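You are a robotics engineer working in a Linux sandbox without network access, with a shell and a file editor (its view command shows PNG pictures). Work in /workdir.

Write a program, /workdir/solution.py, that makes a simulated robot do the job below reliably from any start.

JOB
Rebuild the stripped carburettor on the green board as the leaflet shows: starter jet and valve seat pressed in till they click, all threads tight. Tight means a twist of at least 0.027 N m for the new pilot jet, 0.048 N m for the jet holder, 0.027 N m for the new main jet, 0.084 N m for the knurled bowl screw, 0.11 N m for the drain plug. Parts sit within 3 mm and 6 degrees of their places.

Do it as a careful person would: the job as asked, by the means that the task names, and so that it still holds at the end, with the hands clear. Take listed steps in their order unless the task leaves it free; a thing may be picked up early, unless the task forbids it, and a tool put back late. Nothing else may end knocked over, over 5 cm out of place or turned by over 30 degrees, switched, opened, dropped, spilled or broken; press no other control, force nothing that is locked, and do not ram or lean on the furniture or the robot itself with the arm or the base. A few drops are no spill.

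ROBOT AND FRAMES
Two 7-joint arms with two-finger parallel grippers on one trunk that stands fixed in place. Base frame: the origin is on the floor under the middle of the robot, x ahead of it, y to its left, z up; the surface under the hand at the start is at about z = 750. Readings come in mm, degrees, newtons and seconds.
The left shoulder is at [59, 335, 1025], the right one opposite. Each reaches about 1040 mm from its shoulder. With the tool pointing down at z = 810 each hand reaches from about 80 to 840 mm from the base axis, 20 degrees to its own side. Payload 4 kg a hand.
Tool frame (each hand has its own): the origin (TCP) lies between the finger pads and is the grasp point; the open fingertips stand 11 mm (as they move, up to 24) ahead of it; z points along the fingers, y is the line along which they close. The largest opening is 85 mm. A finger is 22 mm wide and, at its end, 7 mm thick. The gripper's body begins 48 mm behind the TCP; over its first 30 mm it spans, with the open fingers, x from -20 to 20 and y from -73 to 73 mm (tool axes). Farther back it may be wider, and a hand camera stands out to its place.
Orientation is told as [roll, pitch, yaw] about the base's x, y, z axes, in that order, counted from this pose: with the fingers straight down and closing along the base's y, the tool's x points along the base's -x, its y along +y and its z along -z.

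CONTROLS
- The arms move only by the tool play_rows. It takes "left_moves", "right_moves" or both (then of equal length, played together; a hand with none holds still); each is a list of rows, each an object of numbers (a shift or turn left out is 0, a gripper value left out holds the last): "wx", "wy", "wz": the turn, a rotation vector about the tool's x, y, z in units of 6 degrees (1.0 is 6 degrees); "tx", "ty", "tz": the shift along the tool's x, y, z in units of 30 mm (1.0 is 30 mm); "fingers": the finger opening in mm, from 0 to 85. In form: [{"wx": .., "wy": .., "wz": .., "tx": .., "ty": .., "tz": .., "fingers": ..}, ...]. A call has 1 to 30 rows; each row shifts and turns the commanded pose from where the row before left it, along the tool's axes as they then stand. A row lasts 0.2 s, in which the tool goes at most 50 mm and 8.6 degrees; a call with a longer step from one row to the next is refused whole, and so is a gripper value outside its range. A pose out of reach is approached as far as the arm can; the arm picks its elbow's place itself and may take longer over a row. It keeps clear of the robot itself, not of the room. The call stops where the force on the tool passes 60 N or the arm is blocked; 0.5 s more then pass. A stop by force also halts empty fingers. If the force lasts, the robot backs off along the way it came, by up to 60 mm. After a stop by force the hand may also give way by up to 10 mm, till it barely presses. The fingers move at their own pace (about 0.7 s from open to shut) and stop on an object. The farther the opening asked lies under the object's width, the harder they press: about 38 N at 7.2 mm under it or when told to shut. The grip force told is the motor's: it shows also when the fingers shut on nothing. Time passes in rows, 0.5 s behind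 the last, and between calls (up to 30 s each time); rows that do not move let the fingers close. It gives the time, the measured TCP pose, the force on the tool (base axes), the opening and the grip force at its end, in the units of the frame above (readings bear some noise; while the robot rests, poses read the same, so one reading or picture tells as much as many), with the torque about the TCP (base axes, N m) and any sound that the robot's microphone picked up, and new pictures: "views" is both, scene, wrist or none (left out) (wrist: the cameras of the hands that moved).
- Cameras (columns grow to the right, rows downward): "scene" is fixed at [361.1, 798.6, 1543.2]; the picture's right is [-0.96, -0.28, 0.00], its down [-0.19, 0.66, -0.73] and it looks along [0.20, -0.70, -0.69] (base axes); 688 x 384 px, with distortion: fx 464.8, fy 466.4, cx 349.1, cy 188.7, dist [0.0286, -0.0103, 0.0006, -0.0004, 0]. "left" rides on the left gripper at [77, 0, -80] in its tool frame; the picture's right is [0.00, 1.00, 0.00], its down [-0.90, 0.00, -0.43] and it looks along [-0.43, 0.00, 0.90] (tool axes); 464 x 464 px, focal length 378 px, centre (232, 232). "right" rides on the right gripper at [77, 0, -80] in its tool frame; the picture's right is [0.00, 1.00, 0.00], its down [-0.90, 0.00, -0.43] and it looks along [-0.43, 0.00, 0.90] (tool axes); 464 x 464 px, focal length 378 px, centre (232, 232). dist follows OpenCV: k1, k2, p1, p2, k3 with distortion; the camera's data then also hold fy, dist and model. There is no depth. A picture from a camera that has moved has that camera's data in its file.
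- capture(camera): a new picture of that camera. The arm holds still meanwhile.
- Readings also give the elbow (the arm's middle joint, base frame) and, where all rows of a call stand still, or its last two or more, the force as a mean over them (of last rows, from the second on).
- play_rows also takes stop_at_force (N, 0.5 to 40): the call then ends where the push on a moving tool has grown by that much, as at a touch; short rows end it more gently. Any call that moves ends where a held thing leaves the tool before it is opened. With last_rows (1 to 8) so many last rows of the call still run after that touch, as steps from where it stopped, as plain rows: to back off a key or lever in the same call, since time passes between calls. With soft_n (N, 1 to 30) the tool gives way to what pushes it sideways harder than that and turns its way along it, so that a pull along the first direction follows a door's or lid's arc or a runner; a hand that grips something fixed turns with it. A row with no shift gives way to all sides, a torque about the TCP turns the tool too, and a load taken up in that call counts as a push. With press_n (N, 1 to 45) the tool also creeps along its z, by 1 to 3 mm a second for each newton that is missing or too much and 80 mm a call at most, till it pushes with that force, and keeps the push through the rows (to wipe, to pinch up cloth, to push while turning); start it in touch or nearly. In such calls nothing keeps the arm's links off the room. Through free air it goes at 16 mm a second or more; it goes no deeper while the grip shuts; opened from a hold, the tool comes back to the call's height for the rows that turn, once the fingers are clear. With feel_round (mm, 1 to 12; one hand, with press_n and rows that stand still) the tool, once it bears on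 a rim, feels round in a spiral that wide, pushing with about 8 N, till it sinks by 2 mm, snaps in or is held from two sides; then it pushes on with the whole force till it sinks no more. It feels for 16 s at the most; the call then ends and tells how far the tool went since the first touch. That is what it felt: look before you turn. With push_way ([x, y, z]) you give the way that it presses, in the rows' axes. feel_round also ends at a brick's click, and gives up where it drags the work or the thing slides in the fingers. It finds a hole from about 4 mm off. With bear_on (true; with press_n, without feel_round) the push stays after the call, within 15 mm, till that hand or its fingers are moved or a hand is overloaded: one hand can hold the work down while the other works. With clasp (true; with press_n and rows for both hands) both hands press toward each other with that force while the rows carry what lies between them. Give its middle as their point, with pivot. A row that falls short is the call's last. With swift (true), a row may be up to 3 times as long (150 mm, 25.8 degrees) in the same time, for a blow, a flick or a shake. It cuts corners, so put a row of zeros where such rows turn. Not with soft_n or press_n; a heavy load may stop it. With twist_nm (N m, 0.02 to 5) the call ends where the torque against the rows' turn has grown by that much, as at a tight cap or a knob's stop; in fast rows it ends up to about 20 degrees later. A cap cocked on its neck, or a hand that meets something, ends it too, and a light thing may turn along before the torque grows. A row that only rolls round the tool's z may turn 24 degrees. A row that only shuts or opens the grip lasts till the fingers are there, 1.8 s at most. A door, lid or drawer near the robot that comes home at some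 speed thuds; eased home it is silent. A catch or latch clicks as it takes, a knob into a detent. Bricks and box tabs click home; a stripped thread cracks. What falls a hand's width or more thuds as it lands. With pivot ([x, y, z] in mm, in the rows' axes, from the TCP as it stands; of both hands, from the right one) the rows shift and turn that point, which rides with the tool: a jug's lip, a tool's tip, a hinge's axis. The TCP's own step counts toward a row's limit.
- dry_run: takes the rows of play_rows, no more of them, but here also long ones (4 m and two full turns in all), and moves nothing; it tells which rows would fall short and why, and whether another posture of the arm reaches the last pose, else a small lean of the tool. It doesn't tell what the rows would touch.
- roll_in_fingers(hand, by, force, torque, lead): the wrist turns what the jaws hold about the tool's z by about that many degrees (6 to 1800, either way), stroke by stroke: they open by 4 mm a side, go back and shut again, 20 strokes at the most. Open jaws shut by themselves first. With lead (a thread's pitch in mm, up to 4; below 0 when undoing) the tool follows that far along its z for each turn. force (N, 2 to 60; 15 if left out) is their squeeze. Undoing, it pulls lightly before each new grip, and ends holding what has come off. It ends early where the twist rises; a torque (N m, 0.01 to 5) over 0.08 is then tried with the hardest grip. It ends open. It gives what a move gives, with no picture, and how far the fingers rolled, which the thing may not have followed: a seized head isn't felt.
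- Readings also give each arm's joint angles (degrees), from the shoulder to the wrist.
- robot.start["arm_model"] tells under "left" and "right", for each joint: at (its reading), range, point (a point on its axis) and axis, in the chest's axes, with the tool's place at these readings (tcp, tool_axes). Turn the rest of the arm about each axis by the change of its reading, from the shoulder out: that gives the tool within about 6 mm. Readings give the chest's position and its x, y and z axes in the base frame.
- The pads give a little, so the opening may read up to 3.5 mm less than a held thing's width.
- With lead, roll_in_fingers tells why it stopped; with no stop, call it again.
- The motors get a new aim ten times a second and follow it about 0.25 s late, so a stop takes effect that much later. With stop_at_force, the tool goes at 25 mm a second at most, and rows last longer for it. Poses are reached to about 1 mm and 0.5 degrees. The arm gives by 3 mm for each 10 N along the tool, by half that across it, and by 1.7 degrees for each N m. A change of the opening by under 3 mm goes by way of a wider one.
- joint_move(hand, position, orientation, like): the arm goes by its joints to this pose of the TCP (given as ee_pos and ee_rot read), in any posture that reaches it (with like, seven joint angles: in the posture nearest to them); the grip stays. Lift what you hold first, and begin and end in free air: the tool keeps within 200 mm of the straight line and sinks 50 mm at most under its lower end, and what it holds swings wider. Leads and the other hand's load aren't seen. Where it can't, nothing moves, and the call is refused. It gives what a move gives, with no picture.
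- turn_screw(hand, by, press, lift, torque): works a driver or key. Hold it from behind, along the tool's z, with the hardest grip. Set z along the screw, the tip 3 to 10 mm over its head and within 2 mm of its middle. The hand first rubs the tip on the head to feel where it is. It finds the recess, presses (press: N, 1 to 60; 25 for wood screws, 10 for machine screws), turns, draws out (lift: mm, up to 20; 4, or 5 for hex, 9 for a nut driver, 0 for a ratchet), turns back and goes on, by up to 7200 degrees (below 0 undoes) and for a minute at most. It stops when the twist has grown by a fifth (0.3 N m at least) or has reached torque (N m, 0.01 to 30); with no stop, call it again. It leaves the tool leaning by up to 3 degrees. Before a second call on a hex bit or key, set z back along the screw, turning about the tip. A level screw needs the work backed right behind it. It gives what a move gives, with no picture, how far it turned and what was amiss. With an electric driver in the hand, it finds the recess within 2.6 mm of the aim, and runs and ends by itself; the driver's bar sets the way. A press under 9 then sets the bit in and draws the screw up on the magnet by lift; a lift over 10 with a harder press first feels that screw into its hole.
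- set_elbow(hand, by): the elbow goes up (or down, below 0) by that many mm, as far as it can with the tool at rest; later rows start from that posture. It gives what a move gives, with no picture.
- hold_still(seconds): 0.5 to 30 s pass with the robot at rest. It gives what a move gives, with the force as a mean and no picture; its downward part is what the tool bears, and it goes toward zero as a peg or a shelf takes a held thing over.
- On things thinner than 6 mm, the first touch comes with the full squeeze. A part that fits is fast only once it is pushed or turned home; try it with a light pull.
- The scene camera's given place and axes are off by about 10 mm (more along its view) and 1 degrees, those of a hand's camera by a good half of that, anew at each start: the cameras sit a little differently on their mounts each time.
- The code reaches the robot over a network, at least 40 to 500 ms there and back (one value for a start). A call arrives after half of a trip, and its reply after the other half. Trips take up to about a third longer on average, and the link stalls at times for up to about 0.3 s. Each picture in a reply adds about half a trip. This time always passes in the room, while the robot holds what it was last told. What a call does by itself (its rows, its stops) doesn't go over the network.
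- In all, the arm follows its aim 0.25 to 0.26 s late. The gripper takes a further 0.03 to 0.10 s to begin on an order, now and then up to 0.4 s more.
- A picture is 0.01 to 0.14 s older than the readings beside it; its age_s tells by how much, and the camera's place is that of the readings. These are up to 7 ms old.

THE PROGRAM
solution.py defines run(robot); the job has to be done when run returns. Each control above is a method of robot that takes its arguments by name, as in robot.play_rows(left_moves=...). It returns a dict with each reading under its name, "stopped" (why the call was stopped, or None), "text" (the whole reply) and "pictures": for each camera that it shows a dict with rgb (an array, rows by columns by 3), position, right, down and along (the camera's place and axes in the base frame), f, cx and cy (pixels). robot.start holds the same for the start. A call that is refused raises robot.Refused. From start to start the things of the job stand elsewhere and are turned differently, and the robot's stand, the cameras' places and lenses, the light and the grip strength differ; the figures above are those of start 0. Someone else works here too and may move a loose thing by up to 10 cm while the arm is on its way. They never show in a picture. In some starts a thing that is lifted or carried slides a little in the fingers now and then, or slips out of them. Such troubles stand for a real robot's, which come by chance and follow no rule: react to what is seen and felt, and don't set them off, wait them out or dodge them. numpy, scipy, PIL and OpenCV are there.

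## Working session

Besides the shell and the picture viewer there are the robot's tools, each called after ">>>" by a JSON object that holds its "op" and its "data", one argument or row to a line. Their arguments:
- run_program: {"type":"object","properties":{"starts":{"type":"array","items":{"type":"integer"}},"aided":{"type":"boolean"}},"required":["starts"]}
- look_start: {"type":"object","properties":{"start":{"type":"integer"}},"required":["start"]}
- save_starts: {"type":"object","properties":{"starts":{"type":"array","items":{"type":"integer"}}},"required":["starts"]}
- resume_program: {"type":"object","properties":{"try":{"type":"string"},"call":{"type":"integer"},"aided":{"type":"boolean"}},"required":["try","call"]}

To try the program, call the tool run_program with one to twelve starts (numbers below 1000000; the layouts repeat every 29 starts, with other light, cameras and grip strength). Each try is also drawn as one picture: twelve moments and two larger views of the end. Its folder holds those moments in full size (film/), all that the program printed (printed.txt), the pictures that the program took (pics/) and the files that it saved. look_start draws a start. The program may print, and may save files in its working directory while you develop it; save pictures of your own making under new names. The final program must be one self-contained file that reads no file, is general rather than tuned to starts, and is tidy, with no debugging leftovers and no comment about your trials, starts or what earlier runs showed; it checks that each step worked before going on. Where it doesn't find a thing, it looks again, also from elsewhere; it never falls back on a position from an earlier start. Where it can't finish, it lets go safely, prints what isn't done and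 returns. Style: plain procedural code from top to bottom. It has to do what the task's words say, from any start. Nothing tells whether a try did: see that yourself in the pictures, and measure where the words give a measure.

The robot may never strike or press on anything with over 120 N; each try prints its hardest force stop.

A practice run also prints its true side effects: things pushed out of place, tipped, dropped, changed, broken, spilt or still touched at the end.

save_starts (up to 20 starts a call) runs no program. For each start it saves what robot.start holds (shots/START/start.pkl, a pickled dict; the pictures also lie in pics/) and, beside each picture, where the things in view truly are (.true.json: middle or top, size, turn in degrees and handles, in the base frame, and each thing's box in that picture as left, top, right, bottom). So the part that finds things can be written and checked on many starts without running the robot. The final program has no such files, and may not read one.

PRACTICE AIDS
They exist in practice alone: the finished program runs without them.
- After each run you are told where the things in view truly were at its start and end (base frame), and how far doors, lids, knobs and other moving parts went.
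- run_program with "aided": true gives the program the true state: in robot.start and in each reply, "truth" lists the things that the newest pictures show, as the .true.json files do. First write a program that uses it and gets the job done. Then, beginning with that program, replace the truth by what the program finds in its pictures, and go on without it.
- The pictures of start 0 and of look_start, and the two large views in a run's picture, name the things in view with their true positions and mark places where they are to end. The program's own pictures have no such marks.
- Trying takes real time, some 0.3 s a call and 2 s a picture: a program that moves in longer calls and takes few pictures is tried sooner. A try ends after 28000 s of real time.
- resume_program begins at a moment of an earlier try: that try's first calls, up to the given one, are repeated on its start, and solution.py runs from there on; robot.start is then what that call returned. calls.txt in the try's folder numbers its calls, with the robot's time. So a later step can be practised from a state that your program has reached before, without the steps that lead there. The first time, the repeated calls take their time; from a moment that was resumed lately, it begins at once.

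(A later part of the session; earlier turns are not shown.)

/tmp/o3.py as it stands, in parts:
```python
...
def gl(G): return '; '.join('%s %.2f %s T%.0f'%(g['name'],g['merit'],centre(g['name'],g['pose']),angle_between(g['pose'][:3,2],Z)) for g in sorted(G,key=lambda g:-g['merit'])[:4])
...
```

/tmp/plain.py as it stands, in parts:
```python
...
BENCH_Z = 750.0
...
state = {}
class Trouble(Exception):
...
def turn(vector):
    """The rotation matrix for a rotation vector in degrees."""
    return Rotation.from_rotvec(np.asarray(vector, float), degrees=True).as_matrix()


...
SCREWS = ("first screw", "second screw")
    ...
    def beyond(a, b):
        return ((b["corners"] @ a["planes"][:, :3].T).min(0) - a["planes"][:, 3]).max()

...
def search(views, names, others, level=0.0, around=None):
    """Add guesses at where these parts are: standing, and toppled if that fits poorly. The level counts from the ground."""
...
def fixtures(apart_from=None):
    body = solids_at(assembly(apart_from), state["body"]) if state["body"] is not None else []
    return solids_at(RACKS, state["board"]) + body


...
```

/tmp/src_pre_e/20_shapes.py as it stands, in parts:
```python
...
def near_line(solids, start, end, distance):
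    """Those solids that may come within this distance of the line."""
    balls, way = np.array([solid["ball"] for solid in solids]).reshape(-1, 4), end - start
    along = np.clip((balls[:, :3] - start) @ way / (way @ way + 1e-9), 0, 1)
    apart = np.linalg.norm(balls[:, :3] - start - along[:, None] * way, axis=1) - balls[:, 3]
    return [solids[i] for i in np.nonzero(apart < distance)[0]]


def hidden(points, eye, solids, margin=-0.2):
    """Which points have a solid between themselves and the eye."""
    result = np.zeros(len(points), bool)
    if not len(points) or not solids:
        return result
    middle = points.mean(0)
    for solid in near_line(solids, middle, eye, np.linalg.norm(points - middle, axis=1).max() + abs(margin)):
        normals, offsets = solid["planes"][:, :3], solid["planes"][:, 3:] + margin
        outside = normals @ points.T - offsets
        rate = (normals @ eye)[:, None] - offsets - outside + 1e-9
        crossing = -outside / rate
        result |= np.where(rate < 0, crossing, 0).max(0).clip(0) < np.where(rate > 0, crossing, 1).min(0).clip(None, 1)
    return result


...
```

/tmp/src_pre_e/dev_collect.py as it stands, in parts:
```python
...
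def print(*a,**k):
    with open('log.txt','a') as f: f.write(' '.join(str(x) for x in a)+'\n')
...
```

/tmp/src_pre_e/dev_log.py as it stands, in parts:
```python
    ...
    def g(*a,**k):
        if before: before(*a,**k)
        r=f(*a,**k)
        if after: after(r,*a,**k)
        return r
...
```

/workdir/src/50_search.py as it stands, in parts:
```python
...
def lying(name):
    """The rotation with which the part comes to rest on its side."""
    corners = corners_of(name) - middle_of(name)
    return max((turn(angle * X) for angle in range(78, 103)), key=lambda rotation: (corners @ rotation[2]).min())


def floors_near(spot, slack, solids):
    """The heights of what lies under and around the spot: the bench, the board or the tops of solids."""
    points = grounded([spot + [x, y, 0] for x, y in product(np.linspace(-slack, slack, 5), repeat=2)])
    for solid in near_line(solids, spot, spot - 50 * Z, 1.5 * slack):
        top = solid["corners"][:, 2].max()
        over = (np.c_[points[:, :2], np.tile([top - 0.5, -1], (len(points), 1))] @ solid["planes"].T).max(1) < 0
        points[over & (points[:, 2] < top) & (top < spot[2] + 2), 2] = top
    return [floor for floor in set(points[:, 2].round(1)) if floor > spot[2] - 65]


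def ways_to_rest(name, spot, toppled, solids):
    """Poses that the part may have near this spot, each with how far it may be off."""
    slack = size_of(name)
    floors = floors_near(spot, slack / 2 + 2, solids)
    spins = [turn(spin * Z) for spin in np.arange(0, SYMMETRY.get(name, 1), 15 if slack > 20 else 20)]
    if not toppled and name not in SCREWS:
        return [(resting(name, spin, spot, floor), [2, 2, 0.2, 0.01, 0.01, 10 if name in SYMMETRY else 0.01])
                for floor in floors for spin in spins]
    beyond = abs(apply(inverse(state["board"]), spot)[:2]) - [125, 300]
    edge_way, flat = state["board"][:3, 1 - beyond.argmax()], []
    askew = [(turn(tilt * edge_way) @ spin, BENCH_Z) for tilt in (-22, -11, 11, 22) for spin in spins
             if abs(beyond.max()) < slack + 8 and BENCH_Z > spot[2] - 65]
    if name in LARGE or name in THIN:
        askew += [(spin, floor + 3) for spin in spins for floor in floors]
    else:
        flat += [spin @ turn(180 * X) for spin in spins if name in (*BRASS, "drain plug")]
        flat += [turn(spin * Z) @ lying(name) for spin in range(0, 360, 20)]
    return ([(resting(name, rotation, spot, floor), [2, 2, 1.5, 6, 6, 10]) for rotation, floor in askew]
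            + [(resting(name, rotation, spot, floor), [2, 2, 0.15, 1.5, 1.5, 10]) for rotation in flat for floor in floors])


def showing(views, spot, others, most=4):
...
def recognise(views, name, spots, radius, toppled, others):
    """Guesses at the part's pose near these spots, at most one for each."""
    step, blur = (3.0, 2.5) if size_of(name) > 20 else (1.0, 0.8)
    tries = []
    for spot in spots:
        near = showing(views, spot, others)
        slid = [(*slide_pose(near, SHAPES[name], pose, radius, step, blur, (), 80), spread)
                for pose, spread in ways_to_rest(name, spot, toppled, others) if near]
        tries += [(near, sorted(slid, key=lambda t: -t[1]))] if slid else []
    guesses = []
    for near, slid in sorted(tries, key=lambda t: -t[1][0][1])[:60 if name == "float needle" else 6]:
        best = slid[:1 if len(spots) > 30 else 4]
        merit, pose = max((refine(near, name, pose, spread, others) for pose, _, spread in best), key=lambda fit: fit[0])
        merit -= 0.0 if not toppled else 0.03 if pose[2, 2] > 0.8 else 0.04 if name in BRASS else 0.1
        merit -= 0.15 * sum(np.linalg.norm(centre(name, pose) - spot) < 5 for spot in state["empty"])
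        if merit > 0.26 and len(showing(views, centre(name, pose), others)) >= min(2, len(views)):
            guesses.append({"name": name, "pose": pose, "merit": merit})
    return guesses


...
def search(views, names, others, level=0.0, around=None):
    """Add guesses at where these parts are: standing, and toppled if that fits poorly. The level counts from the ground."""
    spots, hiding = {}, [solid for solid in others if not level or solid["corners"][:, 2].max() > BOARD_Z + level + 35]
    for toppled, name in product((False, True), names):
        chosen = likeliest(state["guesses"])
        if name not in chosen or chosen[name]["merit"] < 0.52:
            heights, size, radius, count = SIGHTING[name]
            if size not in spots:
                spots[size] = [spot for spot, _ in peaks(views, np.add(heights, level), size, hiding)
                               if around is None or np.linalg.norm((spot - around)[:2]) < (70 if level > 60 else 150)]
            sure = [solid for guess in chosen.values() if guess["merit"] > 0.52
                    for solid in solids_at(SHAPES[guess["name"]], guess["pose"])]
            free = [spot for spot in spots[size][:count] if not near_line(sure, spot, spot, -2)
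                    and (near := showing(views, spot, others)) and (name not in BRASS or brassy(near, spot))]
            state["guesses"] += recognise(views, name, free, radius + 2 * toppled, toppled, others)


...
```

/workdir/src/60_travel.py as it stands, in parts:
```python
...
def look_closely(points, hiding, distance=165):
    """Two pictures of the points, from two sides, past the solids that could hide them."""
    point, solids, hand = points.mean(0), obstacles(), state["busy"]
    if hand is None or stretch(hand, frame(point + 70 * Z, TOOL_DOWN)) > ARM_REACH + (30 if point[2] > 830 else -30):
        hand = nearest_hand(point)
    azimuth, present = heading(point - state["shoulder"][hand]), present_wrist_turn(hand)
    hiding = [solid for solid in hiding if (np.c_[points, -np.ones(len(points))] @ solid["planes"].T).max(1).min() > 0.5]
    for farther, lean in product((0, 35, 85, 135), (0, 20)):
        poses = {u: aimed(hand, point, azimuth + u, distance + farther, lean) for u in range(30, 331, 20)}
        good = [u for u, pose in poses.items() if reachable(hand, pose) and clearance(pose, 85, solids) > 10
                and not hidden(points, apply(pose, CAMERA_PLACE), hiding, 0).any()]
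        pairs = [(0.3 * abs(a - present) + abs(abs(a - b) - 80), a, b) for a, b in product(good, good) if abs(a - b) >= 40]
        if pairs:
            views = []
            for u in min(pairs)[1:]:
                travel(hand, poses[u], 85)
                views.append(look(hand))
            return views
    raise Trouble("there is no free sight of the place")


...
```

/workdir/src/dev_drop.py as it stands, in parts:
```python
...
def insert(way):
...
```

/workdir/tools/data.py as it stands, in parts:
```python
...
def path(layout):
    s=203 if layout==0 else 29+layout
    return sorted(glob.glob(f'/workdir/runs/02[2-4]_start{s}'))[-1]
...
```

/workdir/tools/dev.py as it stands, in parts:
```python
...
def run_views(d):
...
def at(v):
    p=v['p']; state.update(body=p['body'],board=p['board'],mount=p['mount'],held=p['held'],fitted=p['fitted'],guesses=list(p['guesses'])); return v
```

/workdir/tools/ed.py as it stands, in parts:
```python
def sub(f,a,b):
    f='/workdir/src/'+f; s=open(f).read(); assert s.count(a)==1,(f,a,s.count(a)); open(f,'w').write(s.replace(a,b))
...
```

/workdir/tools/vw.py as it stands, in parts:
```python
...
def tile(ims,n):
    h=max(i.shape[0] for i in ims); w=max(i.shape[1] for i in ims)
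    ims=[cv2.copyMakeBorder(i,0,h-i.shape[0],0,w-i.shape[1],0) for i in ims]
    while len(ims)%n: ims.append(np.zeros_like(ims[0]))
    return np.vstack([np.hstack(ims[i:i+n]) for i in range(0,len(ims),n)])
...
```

```bash
cd /workdir && cat tools/ed.py tools/dev.py /tmp/o3.py /tmp/q.py tools/mock.py 2>/dev/null | cut -c1-260
```

```text
def sub(f,a,b):
    f='/workdir/src/'+f; s=open(f).read(); assert s.count(a)==1,(f,a,s.count(a)); open(f,'w').write(s.replace(a,b))
def fn(f,name,new):
    """replace a top-level function"""
    import re
    f='/workdir/src/'+f; s=open(f).read(); m=re.search(r'^def %s\(.*?(?=\n\n\n\S|\n*\Z)'%name,s,re.S|re.M); assert m,name
    s=s[:m.start()]+new.strip('\n')+s[m.end():] if new.strip() else s[:m.start()]+s[m.end():].lstrip('\n')
    open(f,'w').write(s)
import time,sys,glob,pickle,json,os
sys.path.insert(0,'/workdir/tools')
for _f in sorted(glob.glob('/workdir/src/[0-9]*.py')): exec(compile(open(_f).read(),_f,'exec'))
from vw import tile
from truth import truth
np.set_printoptions(suppress=True,precision=2,linewidth=200)
class FakeRobot:
    def __init__(s,n): s.start=pickle.load(open(f'/workdir/shots/{n%29}/start.pkl','rb'))
def fake(n=0): begin(FakeRobot(n))
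def load(path):
    P=pickle.load(open(path,'rb'))
    for h in HANDS: state['offsets'][h]=[]
    for rep in range(2):
        V=[dict(make_view(p,p['hand'],p['tool'] if 'tool' in p else frame(*p['tcp']),p['w']),name=p.get('name')) for p in P]
    return V
def draw(view,items,centre=None,half=40,s=5,others=(),text=None):
    if centre is None:
        centre=apply(items[0][1],np.vstack([b['corners'] for b in items[0][0]['solids']]).mean(0))
    c=project(view,centre) if len(centre)==3 else np.array(centre,float)
    M=np.array([[s,0,(half-c[0])*s],[0,s,(half-c[1])*s]],float)
    im=cv2.warpAffine((view['rgb'][...,::-1]*255).astype(np.uint8),M,(int(2*half*s),)*2,flags=cv2.INTER_CUBIC)
    for shape,pose in items:
        e=shown_edges(view,shape,pose,others)
        for q in project(view,apply(pose,e[:,:3])):
            cv2.circle(im,tuple(int(v*16) for v in (M@np.r_[q,1])),14,(255,0,255),-1,cv2.LINE_AA,4)
    if text: cv2.putText(im,text,(2,14),0,.45,(0,255,255))
    return im
def mounts0():
    fake(0); state['mount']['left']=np.array([2.3,2.8,-0.1,0.27,-0.43,-0.06]); state['mount']['right']=np.array([5.2,1.1,-2.4,0.27,0.11,-0.2])
def opt(name,f,d,vs,pose,spread=[2,2,1,.01,.01,10],steps=(1,.5,.25),first=(8,5,3,2,1.5),reach=(1.5,)):
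    d=np.array(d,float)
    pose,m=fit_pose(vs,f(d),pose,spread,first)
    for step in steps:
      for rep in range(2):
        for k in range(len(d)):
            for s in(-step,step):
                d2=d.copy(); d2[k]+=s
                p2,m2=fit_pose(vs,f(d2),pose,spread,reach)
                if m2>m+3e-4: d,pose,m=d2,p2,m2
    print(name,d,pose[:3,3],yaw_of(pose),angle_between(pose[:3,2],Z),round(m,2))
    return d,pose
def fitdims(name,f,d,vs,pose,spread,dspread,reaches=(8,5,3,2,1.5,1.5)):
    vs=[v for v in vs if len(shown_edges(v,f(np.array(d,float)),pose))>12]
    """Gauss-Newton on dimensions and pose; edge rows must keep their count under small changes"""
    d=np.array(d,float); d0=d.copy(); ch=np.zeros(6); sp=np.r_[spread,dspread]
    for reach in reaches:
        sh=f(d); sh['edges']=np.c_[sh['edges'],np.arange(len(sh['edges']))]; P=nudged(pose,ch)
        F=[]
        for v in vs:
            e=shown_edges(v,sh,P); F.append((e[:,14].astype(int),e[:,13],*find_edges(v,e,P,reach)))
        def miss(E,P): return np.concatenate([((project(v,apply(P,E[q[0],:3]))-q[2])*q[3]).sum(1) for v,q in zip(vs,F)])
        m=miss(sh['edges'],P); J=[(miss(sh['edges'],nudged(pose,ch+c))-m)/.01 for c in .01*np.eye(6)]
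        for k in range(len(d)):
            for s in(1e-4,-1e-4):
                E=f(d+s*np.eye(len(d))[k])['edges']
                if len(E)==len(sh['edges']) and abs(E[:,:3]-sh['edges'][:,:3]).max()<.01: J.append((miss(E,P)-m)/s); break
            else: J.append(0*m); print('stuck',k)
        J=np.array(J).T; L=np.concatenate([q[1] for q in F]); S=np.concatenate([q[4] for q in F]); x=np.zeros(len(sp))
        for _ in range(4):
            w=np.sqrt(L)*S/(1+((m+J@x)/(reach/3))**2)
            x=np.linalg.solve(J.T*w@J+np.diag(sp**-2.),-np.r_[ch,d-d0]*sp**-2.-J.T@(w*m))
        ch+=x[:6]; d+=x[6:]
    P=nudged(pose,ch); print(name,d,P[:3,3],'yaw %.1f tilt %.1f'%(yaw_of(P),angle_between(P[:3,2],Z)),'match %.2f'%fit_pose(vs,f(d),P,spread,(1.5,))[1])
    return d,P
def run_views(d):
    d=sorted(glob.glob(f'/workdir/runs/*_start{d}'))[-1] if isinstance(d,int) else '/workdir/runs/'+d
    D=pickle.load(open(d+'/data.pkl','rb')); fake(0); P=D['pics']
    chest=np.array(D['start']['chest position']); state['shoulder']={h:chest+[59.,335.*SIDE[h],0] for h in HANDS}
    tiny=np.zeros((4,4,3),np.uint8)
    for p in P: make_view(dict(p,rgb=tiny),p['hand'],p['tool'],p['w'])
    class Lazy:
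        def __len__(s): return len(P)+1
        def __getitem__(s,i):
            if isinstance(i,slice): return [s[k] for k in range(*i.indices(len(s)))]
            p=P[i-1]; v=dict(make_view(dict(p,rgb=cv2.imdecode(p['png'],1)),p['hand'],p['tool'],p['w']),p=p); state['offsets'][p['hand']].pop(); return v
    L=Lazy(); L.P=[None]+P
    return L
def at(v):
    p=v['p']; state.update(body=p['body'],board=p['board'],mount=p['mount'],held=p['held'],fitted=p['fitted'],guesses=list(p['guesses'])); return v
exec(open('/workdir/tools/dev.py').read())
def gl(G): return '; '.join('%s %.2f %s T%.0f'%(g['name'],g['merit'],centre(g['name'],g['pose']),angle_between(g['pose'][:3,2],Z)) for g in sorted(G,key=lambda g:-g['merit'])[:4])
def test(s,a,b,n,around,levels=(0,10)):
    V=run_views(s); vs=V[a:b+1]; at(vs[-1]); state['guesses']=[g for g in state['guesses'] if g['name']!=n]; t0=time.time()
    for lv in levels: search(vs,[n],fixtures(),lv,np.array(around,float))
    print(s,a,b,gl(g for g in state['guesses'] if g['name']==n),'%.0fs'%(time.time()-t0),flush=True)
if __name__=='__main__':
    test(320,178,193,'drain plug',[620,-180,900]); test(320,198,213,'drain plug',[620,-180,900])
    test(333,95,110,'float needle',[420,-30,900])
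    test(347,163,178,'copper washer',[560,-250,800]); test(347,213,228,'copper washer',[560,-250,800])
exec(open('/tmp/p.py').read().split("if __name__")[0])
def do(n,g,r):
    g['pose']=r['target']
    if -.9<g['pose'][2,2]<-.3: g['pose']=resting(n,turn(heading(g['pose'][:3,2])*Z)@turn(90*Y),g['pose'][:3,3],762)
    else: g['pose']=resting(n,g['pose'][:3,:3],centre(n,g['pose']),grounded(centre(n,g['pose']))[2])
    return '[%s%.0f %.0f>%.0f]'%(r['hand'][0].upper(),r['cost'],angle_between(r['pick'][:3,2],-Z),angle_between((r['target']@inverse(r['grip']))[:3,2],-Z))
for l in eval(sys.argv[1]):
    T=setup(l); out=[]; t0=time.time()
    if not workable(state['body'],4) or crowded(state['body']):
        way,bl=plan_body_move()
        if way is None: out.append('NO-BODY-MOVE')
        else:
            for n in bl:
                g=likeliest(state['guesses'])[n]; r=plan_relay(n,g['pose'],way); out.append('clear '+n+(do(n,g,r) if r else 'FAILED'))
            g=way[-1]
            out.append('move %s %.0f (%.0fs)'%(g[:2,3]-state['body'][:2,3],wrap(yaw_of(g)-yaw_of(state['body'])),time.time()-t0)); state['body']=g
    for n in PLACES:
        g=likeliest(state['guesses']).get(n); s=''
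        for k in range(4):
            p=plan_fitting(n,g['pose'])
            if p: break
            r=plan_relay(n,g['pose'])
            if not r: break
            s+=do(n,g,r)
        if s or not p or p['cost']>7: out.append('%s:%s%s'%(n.replace('float ','').replace('jet ','')[:3],s,'%s%.1f'%(p['hand'][0],p['cost']) if p else '-----'))
        state['guesses']=[x for x in state['guesses'] if x['name']!=n]; state['fitted'][n]=home(n)
    print(l,' '.join(out),'%.0fs'%(time.time()-t0),flush=True)
# kinematic mock: runs the motion code with stubbed vision
exec(open('/tmp/p.py').read().split("if __name__")[0])
class Mock:
    class Refused(Exception): pass
    def __init__(s,start):
        s.start=start; s.now=dict(start); s.pose={h:tool(h) for h in HANDS}; s.w={h:85. for h in HANDS}; s.g={h:0. for h in HANDS}; s.t=0; s.name=None; s.turn=0; s.calls=0
    def reply(s,stopped=None,heard=None):
        r=dict(s.now,t=s.t,stopped=stopped,heard=heard); s.calls+=1
        for h in HANDS:
            p=s.pose[h]; r[h+'_ee_pos']=p[:3,3].copy(); r[h+'_ee_rot']=Rotation.from_matrix(p[:3,:3]@TOOL_DOWN).as_euler('xyz',degrees=True)
            r[h+'_gripper_width']=s.w[h]; r[h+'_grip_force']=s.g[h]; r[h+'_joint angles']=[0,20,0,90,0,70,SIDE[h]*(180-wrist_turn(h,p))]
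        return r
    def hold_still(s,seconds): s.t+=seconds; return s.reply()
    def play_rows(s,left_moves=None,right_moves=None,pivot=None,twist_nm=None,stop_at_force=None,press_n=None):
        h='left' if left_moves else 'right'; rows=left_moves or right_moves; json.dumps([rows,pivot,twist_nm,stop_at_force,press_n]); assert 1<=len(rows)<=30
        s.t+=.8
        for r in rows:
            sh=30*np.array([r['tx'],r['ty'],r['tz']]); ro=6*np.array([r['wx'],r['wy'],r['wz']]); s.t+=.2
            assert np.linalg.norm(sh)<=50 and (np.linalg.norm(ro)<=8.6 or (abs(ro[:2]).max()<1e-9 and abs(ro[2])<=24 and not pivot)),(sh,ro)
            pv=frame(pivot or (0,0,0)); s.pose[h]=s.pose[h]@pv@frame(sh,turn(ro))@inverse(pv)
            if 'fingers' in r:
                w=GRIPS[s.name][0] if s.name else 0; s.w[h]=max(r['fingers'],w); s.g[h]=30.*(r['fingers']<w-1)
            if s.g[h] and s.name in THREADS and s.name in state['fitted']:
                s.turn+=ro[2]
                if s.turn>THREADS[s.name][1] and twist_nm: return s.reply('twist')
        return s.reply(None,'snap' if press_n else None)
def look(hand): return dict(tool=tool(hand),hand=hand)
def see_grip(*a): pass
def refit_body(*a): pass
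def look_at_body(): pass
def refine(v,n,p,*a): return 1,p
def see_fitted(n): return 1,state['body']@home(n)
def find(n): R.name=n; R.turn=0; return likeliest(state['guesses'])[n]['pose']
_cb=carry_body
def carry_body(w): GRIPS['b']=(62,); R.name='b'; _cb(w); del GRIPS['b']; R.name=None
for l in eval(sys.argv[1]):
    setup(l); R=Mock(state['now']); state['robot']=R; state['now']=R.reply(); t0=time.time(); out=[]
    if len(sys.argv)>2:
        for n,(x,y) in (('gasket',(-40,-150)),('copper washer',(100,290))):
            g=likeliest(state['guesses'])[n]; g['pose']=shifted(free_places(n)[3],-Z)
    for n in PLACES:
        t=R.t; ok=fit_part(n); out.append('%s %s %.0fs'%(n[:8],ok,R.t-t))
    let_go(); park(state['busy']); print(l,'; '.join(out),'calls',R.calls,'t %.0f'%R.t,'cpu %.0f'%(time.time()-t0),flush=True)
```

```bash
cd /workdir && cat /tmp/p.py | cut -c1-250 && cat > /tmp/e1.py <<'EOF'
import sys; sys.path.insert(0,'/workdir/tools')
from ed import *
# exact containment
sub('20_shapes.py','def hidden(points, eye','''def outside(solid, points):
    """How far the points lie outside the solid, at the least; below 0 they are in it."""
    return (np.asarray(points) @ solid["planes"][:, :3].T - solid["planes"][:, 3]).max(-1)


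def hidden(points, eye''')
sub('20_shapes.py','''        outside = normals @ points.T - offsets
        rate = (normals @ eye)[:, None] - offsets - outside + 1e-9
        crossing = -outside / rate''','''        beyond = normals @ points.T - offsets
        rate = (normals @ eye)[:, None] - offsets - beyond + 1e-9
        crossing = -beyond / rate''')
sub('50_search.py','''over = (np.c_[points[:, :2], np.tile([top - 0.5, -1], (len(points), 1))] @ solid["planes"].T).max(1) < 0''',
 '''over = outside(solid, points * [1, 1, 0] + (top - 0.5) * Z) < 0''')
sub('50_search.py','''if not near_line(sure, spot, spot, -2)
''','''if all(outside(solid, spot) > 1 for solid in sure)
''')
sub('60_travel.py','''(np.c_[points, -np.ones(len(points))] @ solid["planes"].T).max(1).min() > 0.5''','outside(solid, points).min() > 0.5')
sub('50_search.py','0.15 * sum(np.linalg','0.15 * any(np.linalg')
# screws that lean on something
sub('50_search.py','''        flat += [turn(spin * Z) @ lying(name) for spin in range(0, 360, 20)]
''','''        flat += [turn(spin * Z) @ lying(name) for spin in range(0, 360, 20)]
    if name in SCREWS:
        askew += [(turn(spin * Z) @ turn(tilt * X), floor) for spin in range(0, 360, 20) for tilt in (70, 78, 98, 107)
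                  for floor in floors[:1]]
''')
sub('50_search.py','return [floor for floor in set(points[:, 2].round(1)) if','return [floor for floor in np.unique(points[:, 2].round(1)) if')
sub('50_search.py','''for tilt in (-22, -11, 11, 22) for spin in spins
             if abs(beyond.max()) < slack + 8 and BENCH_Z > spot[2] - 65]''','''for tilt in (-22, -11, 11, 22) for spin in spins
             if abs(beyond.max()) < slack + 8 and BENCH_Z > spot[2] - 65 and name not in SCREWS]''')
EOF
python3 /tmp/e1.py; export OMP_NUM_THREADS=1 OPENBLAS_NUM_THREADS=1; grep -n "survey\|search\|inspect" runs/029_start372/log.txt | cut -c1-200 | head -30;  grep -n "survey\|search\|inspect" runs/029_start355/log.txt | cut -c1-220 | sed 's/  */ /g' | head -30
```

```text
exec(open('/workdir/tools/data.py').read())
import pickle
def setup(l):
    V,S,T=calibrated(l); G,Bp=pickle.load(open(f'/tmp/F{l}.pkl','rb'))
    state['body']=Bp; state['guesses']=[]
    for n in [n for n in SIGHTING if n not in RACKED]:
        t=T[n]; c=np.array(t['centre'],float)
        R=sorted([g for g in G if g['name']==n and np.linalg.norm(centre(n,g['pose'])-c)<5],key=lambda g:-g['merit'])
        if R and t['tilt']>3: p=R[0]['pose']
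        elif R and R[0]['pose'][2,2]>.99: p=R[0]['pose']
        else: p=resting(n,np.eye(3),c,762 if t['foot_top_z'][0]>756 else 750)
        state['guesses'].append(dict(name=n,pose=p,merit=1))
    for n,p in RACKED.items(): state['guesses'].append(dict(name=n,pose=state['board']@p,merit=1))
    return T
if __name__=='__main__':
  for l in eval(sys.argv[1]):
    T=setup(l); out=[]; t0=time.time()
    for n in PLACES:
        g=likeliest(state['guesses']).get(n)
        p=plan_fitting(n,g['pose']) if g else None
        out.append('%s:%s'%(n.replace('float ','').replace('jet ','')[:3],'%s%.1f'%(p['hand'][0],p['cost']) if p else '-----'))
        state['guesses']=[x for x in state['guesses'] if x['name']!=n]; state['fitted'][n]=home(n)
    print(l,' '.join(out),'%.0fs'%(time.time()-t0),flush=True)
3:  45.0 survey (300,) 16
5:  45.0 search #18 () jet baffle 0.74 [540.6 300.8 768.2]; main jet 0.67 [434.6 342.5 755.9]; jet holder 0.65 [619.9 266.8 771.4]; float bowl 0.63 [479.8 -96.2 786.1]; twin float 0.60 [458.6 -10.9 77
9: 102.6 inspect #22 valve seat -> valve seat 0.52 [393.  100.4 755.2] T92; jet holder 0.38 [388.7 100.9 754.9] T90 | true (array([394., 100., 755.]), 90, -90.0)
14: 144.9 inspect #26 valve seat -> valve seat 0.74 [ 433.7 -170.1  769. ]; main jet 0.47 [ 432.7 -172.   768. ]; pilot jet 0.37 [ 434.  -170.2  769.6] | true (array([ 434., -170.,  769.]), 0, -172.0)
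27: 191.7 inspect #33 jet holder -> jet holder 0.69 [619.7 266.9 771.5]; starter jet 0.35 [620.4 265.2 772.5]; pilot jet 0.35 [620.2 266.7 769.7] | true (array([620., 267., 771.]), 0, -60.0)
34: 223.3 inspect #39 jet holder ->  | true (array([571., 167., 771.]), 180, 103.0)
35: 241.3 survey (240, array([594.9, 151.1, 947.7])) 6
36: 241.3 search #45 (0,) jet holder 0.53 [571.2 166.5 771.3] T179
37: 241.3 search #45 (10,) jet holder 0.53 [571.2 166.5 771.3] T179
38: 247.8 inspect #47 jet holder -> jet holder 0.53 [571.  166.1 771.4] T179; pilot jet 0.44 [571.  166.5 769.7]; main jet 0.42 [569.7 167.4 768.1] | true (array([571., 167., 771.]), 180, 103.0)
43: 280.6 inspect #51 jet holder -> jet holder 0.46 [ 429.3 -174.5  766.7] T92; main jet 0.41 [ 431.7 -173.6  766. ] T90; float needle 0.28 [ 430.1 -171.9  764.6] T89 | true (array([ 429., -174.,  767
48: 359.7 inspect #55 jet holder -> jet holder 0.51 [ 433.6 -170.1  766.8] T91; float needle 0.30 [ 430.7 -172.1  764.6] T89 | true (array([ 435., -170.,  767.]), 90, 90.0)
53: 406.6 inspect #59 jet holder -> jet holder 0.70 [ 435.8 -170.7  771.3]; pilot jet 0.40 [ 434.5 -170.2  769.7]; starter jet 0.39 [ 434.3 -170.9  772.5] | true (array([ 436., -171.,  771.]), 0, 16.0
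63: 569.6 inspect #66 float needle ->  | true (array([609., -71., 770.]), 0, 32.0)
64: 632.7 survey (300,) 16
65: 632.7 search #82 (0,) float needle 0.36 [674.5 360.9 752.4] T90
66: 658.5 inspect #84 float needle ->  | true (array([609., -71., 770.]), 0, 32.0)
67: 673.6 inspect #86 float needle ->  | true (array([609., -71., 770.]), 0, 32.0)
68: 680.7 inspect #88 float needle ->  | true (array([609., -71., 770.]), 0, 32.0)
69: 693.4 inspect #90 float needle ->  | true (array([609., -71., 770.]), 0, 32.0)
70: 704.5 inspect #92 float needle ->  | true (array([609., -71., 770.]), 0, 32.0)
71: 774.8 survey (200,) 20
72: 774.8 search #112 (0,) float needle 0.30 [668.2 360.5 758. ]
73: 774.8 search #112 (10,) float needle 0.30 [668.2 360.5 758. ]
74: 810.2 inspect #114 float needle ->  | true (array([609., -71., 770.]), 0, 32.0)
77: 872.7 survey (300,) 16
78: 872.7 search #132 (0,) float needle 0.29 [ 655.9 -397.6  757.9]
79: 910.7 inspect #134 float needle ->  | true (array([609., -71., 770.]), 0, 32.0)
80: 916.9 inspect #136 float needle ->  | true (array([609., -71., 770.]), 0, 32.0)
81: 933.4 inspect #138 float needle ->  | true (array([609., -71., 770.]), 0, 32.0)
3: 47.0 survey (300,) 16
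5: 47.0 search #18 () jet baffle 0.65 [479.4 287.1 768.3]; valve seat 0.60 [475.1 51.7 768.9]; drain plug 0.59 [ 468.6 -145.8 771.6]; main jet 0.56 [577.7 334.9 767.9]; jet holder 0.54 [576.5 269.8 771.4]; float bowl 
9: 105.8 inspect #22 float bowl -> float bowl 0.56 [636.9 213. 785.4] | true (array([637., 213., 786.]), 0, -10.0)
20: 155.7 inspect #29 first screw -> first screw 0.86 [ 674.8 -162. 793.6] | true None
27: 200.2 survey (240, array([ 651.1, -111.2, 967.6])) 6
28: 200.2 search #39 (0,) first screw 0.53 [ 688.1 -153. 778.7] T17
29: 200.2 search #39 (10,) first screw 0.53 [ 688.1 -153. 778.7] T17
30: 210.3 inspect #41 first screw -> | true None
31: 215.2 inspect #43 first screw -> | true None
32: 256.2 survey (300,) 16
33: 256.2 search #59 (0,) first screw 0.38 [730.4 236. 753.6] T87
34: 272.1 inspect #61 first screw -> first screw 0.34 [734.4 234.7 754.4] T86 | true None
37: 306.1 inspect #65 first screw -> first screw 0.34 [734.2 233.3 754. ] T87 | true None
40: 385.0 inspect #69 first screw -> | true None
41: 394.8 inspect #71 first screw -> | true None
42: 401.8 inspect #73 first screw -> | true None
43: 412.4 inspect #75 first screw -> | true None
44: 468.6 survey (300,) 16
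45: 468.6 search #91 (0,) first screw 0.39 [730.8 236.5 753.4] T88
46: 495.8 inspect #93 first screw -> | true None
47: 508.4 inspect #95 first screw -> | true None
48: 521.8 inspect #97 first screw -> | true None
49: 529.2 inspect #99 first screw -> | true None
50: 536.0 inspect #101 first screw -> | true None
51: 607.9 survey (200,) 20
52: 607.9 search #121 (0,) first screw 0.41 [732.1 39.3 755.4] T84
53: 607.9 search #121 (10,) first screw 0.42 [ 644.6 -121. 774.8] T86
54: 644.8 inspect #123 first screw -> | true None
55: 661.6 inspect #125 first screw -> | true None
56: 668.3 inspect #127 first screw -> | true None
```

```bash
cd /workdir && export OMP_NUM_THREADS=1 OPENBLAS_NUM_THREADS=1; cat > /tmp/o4.py <<'EOF'
exec(open('/tmp/o3.py').read().split("if __name__")[0])
def test2(s,a,b,n,levels=(0,),around=None):
    V=run_views(s); vs=V[a:b+1]; at(vs[-1]); state['guesses']=[g for g in state['guesses'] if g['name']!=n]; t0=time.time()
    for lv in levels: search(vs,[n],fixtures(),lv,None if around is None else np.array(around,float))
    print(s,a,b,gl(g for g in state['guesses'] if g['name']==n),'%.0fs'%(time.time()-t0),flush=True)
if __name__=='__main__':
  if sys.argv[1]=='a':
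    test2(372,3,18,'float needle'); test2(372,67,82,'float needle'); test2(372,93,112,'float needle',(0,10))
  else:
    test2(355,34,39,'first screw',(0,10),[651,-111,967]); test2(355,44,59,'first screw'); test2(355,102,121,'first screw',(0,10))
EOF
python3 /tmp/o4.py a > /tmp/a.txt 2>&1 & python3 /tmp/o4.py b; wait; cat /tmp/a.txt
```

```text
355 34 39 first screw 0.50 [ 644.55 -120.86  774.  ] T103; first screw 0.50 [ 644.56 -120.95  774.35] T104; first screw 0.50 [ 644.54 -120.79  773.6 ] T102; first screw 0.50 [ 644.52 -120.79  773.61] T102 71s
355 44 59 first screw 0.49 [683.1  -98.58 770.9 ] T90; first screw 0.48 [ 645.08 -119.85  773.83] T103; first screw 0.48 [ 645.   -120.07  773.74] T102; first screw 0.48 [ 645.04 -119.98  773.7 ] T102 28s
355 102 121 first screw 0.60 [ 644.85 -120.89  775.19] T104; first screw 0.59 [ 644.86 -120.88  775.2 ] T104; first screw 0.41 [732.07  39.35 755.25] T84; first screw 0.29 [702.65 407.64 754.99] T80 15s
372 3 18 float needle 0.43 [462.13 196.49 769.96] T0; float needle 0.41 [606.35 -70.75 770.12] T0; float needle 0.37 [402.99 290.14 757.94] T0; float needle 0.33 [435.96 343.76 757.96] T0 19s
372 67 82 float needle 0.55 [608.88 -70.91 769.96] T0; float needle 0.30 [ 656.02 -397.68  757.95] T0; float needle 0.27 [ 455.79 -335.04  757.84] T0; float needle 0.27 [ 680.04 -411.55  757.98] T0 6s
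372 93 112 float needle 0.64 [609.26 -70.92 770.14] T0; float needle 0.30 [667.97 360.4  758.  ] T0 6s
```

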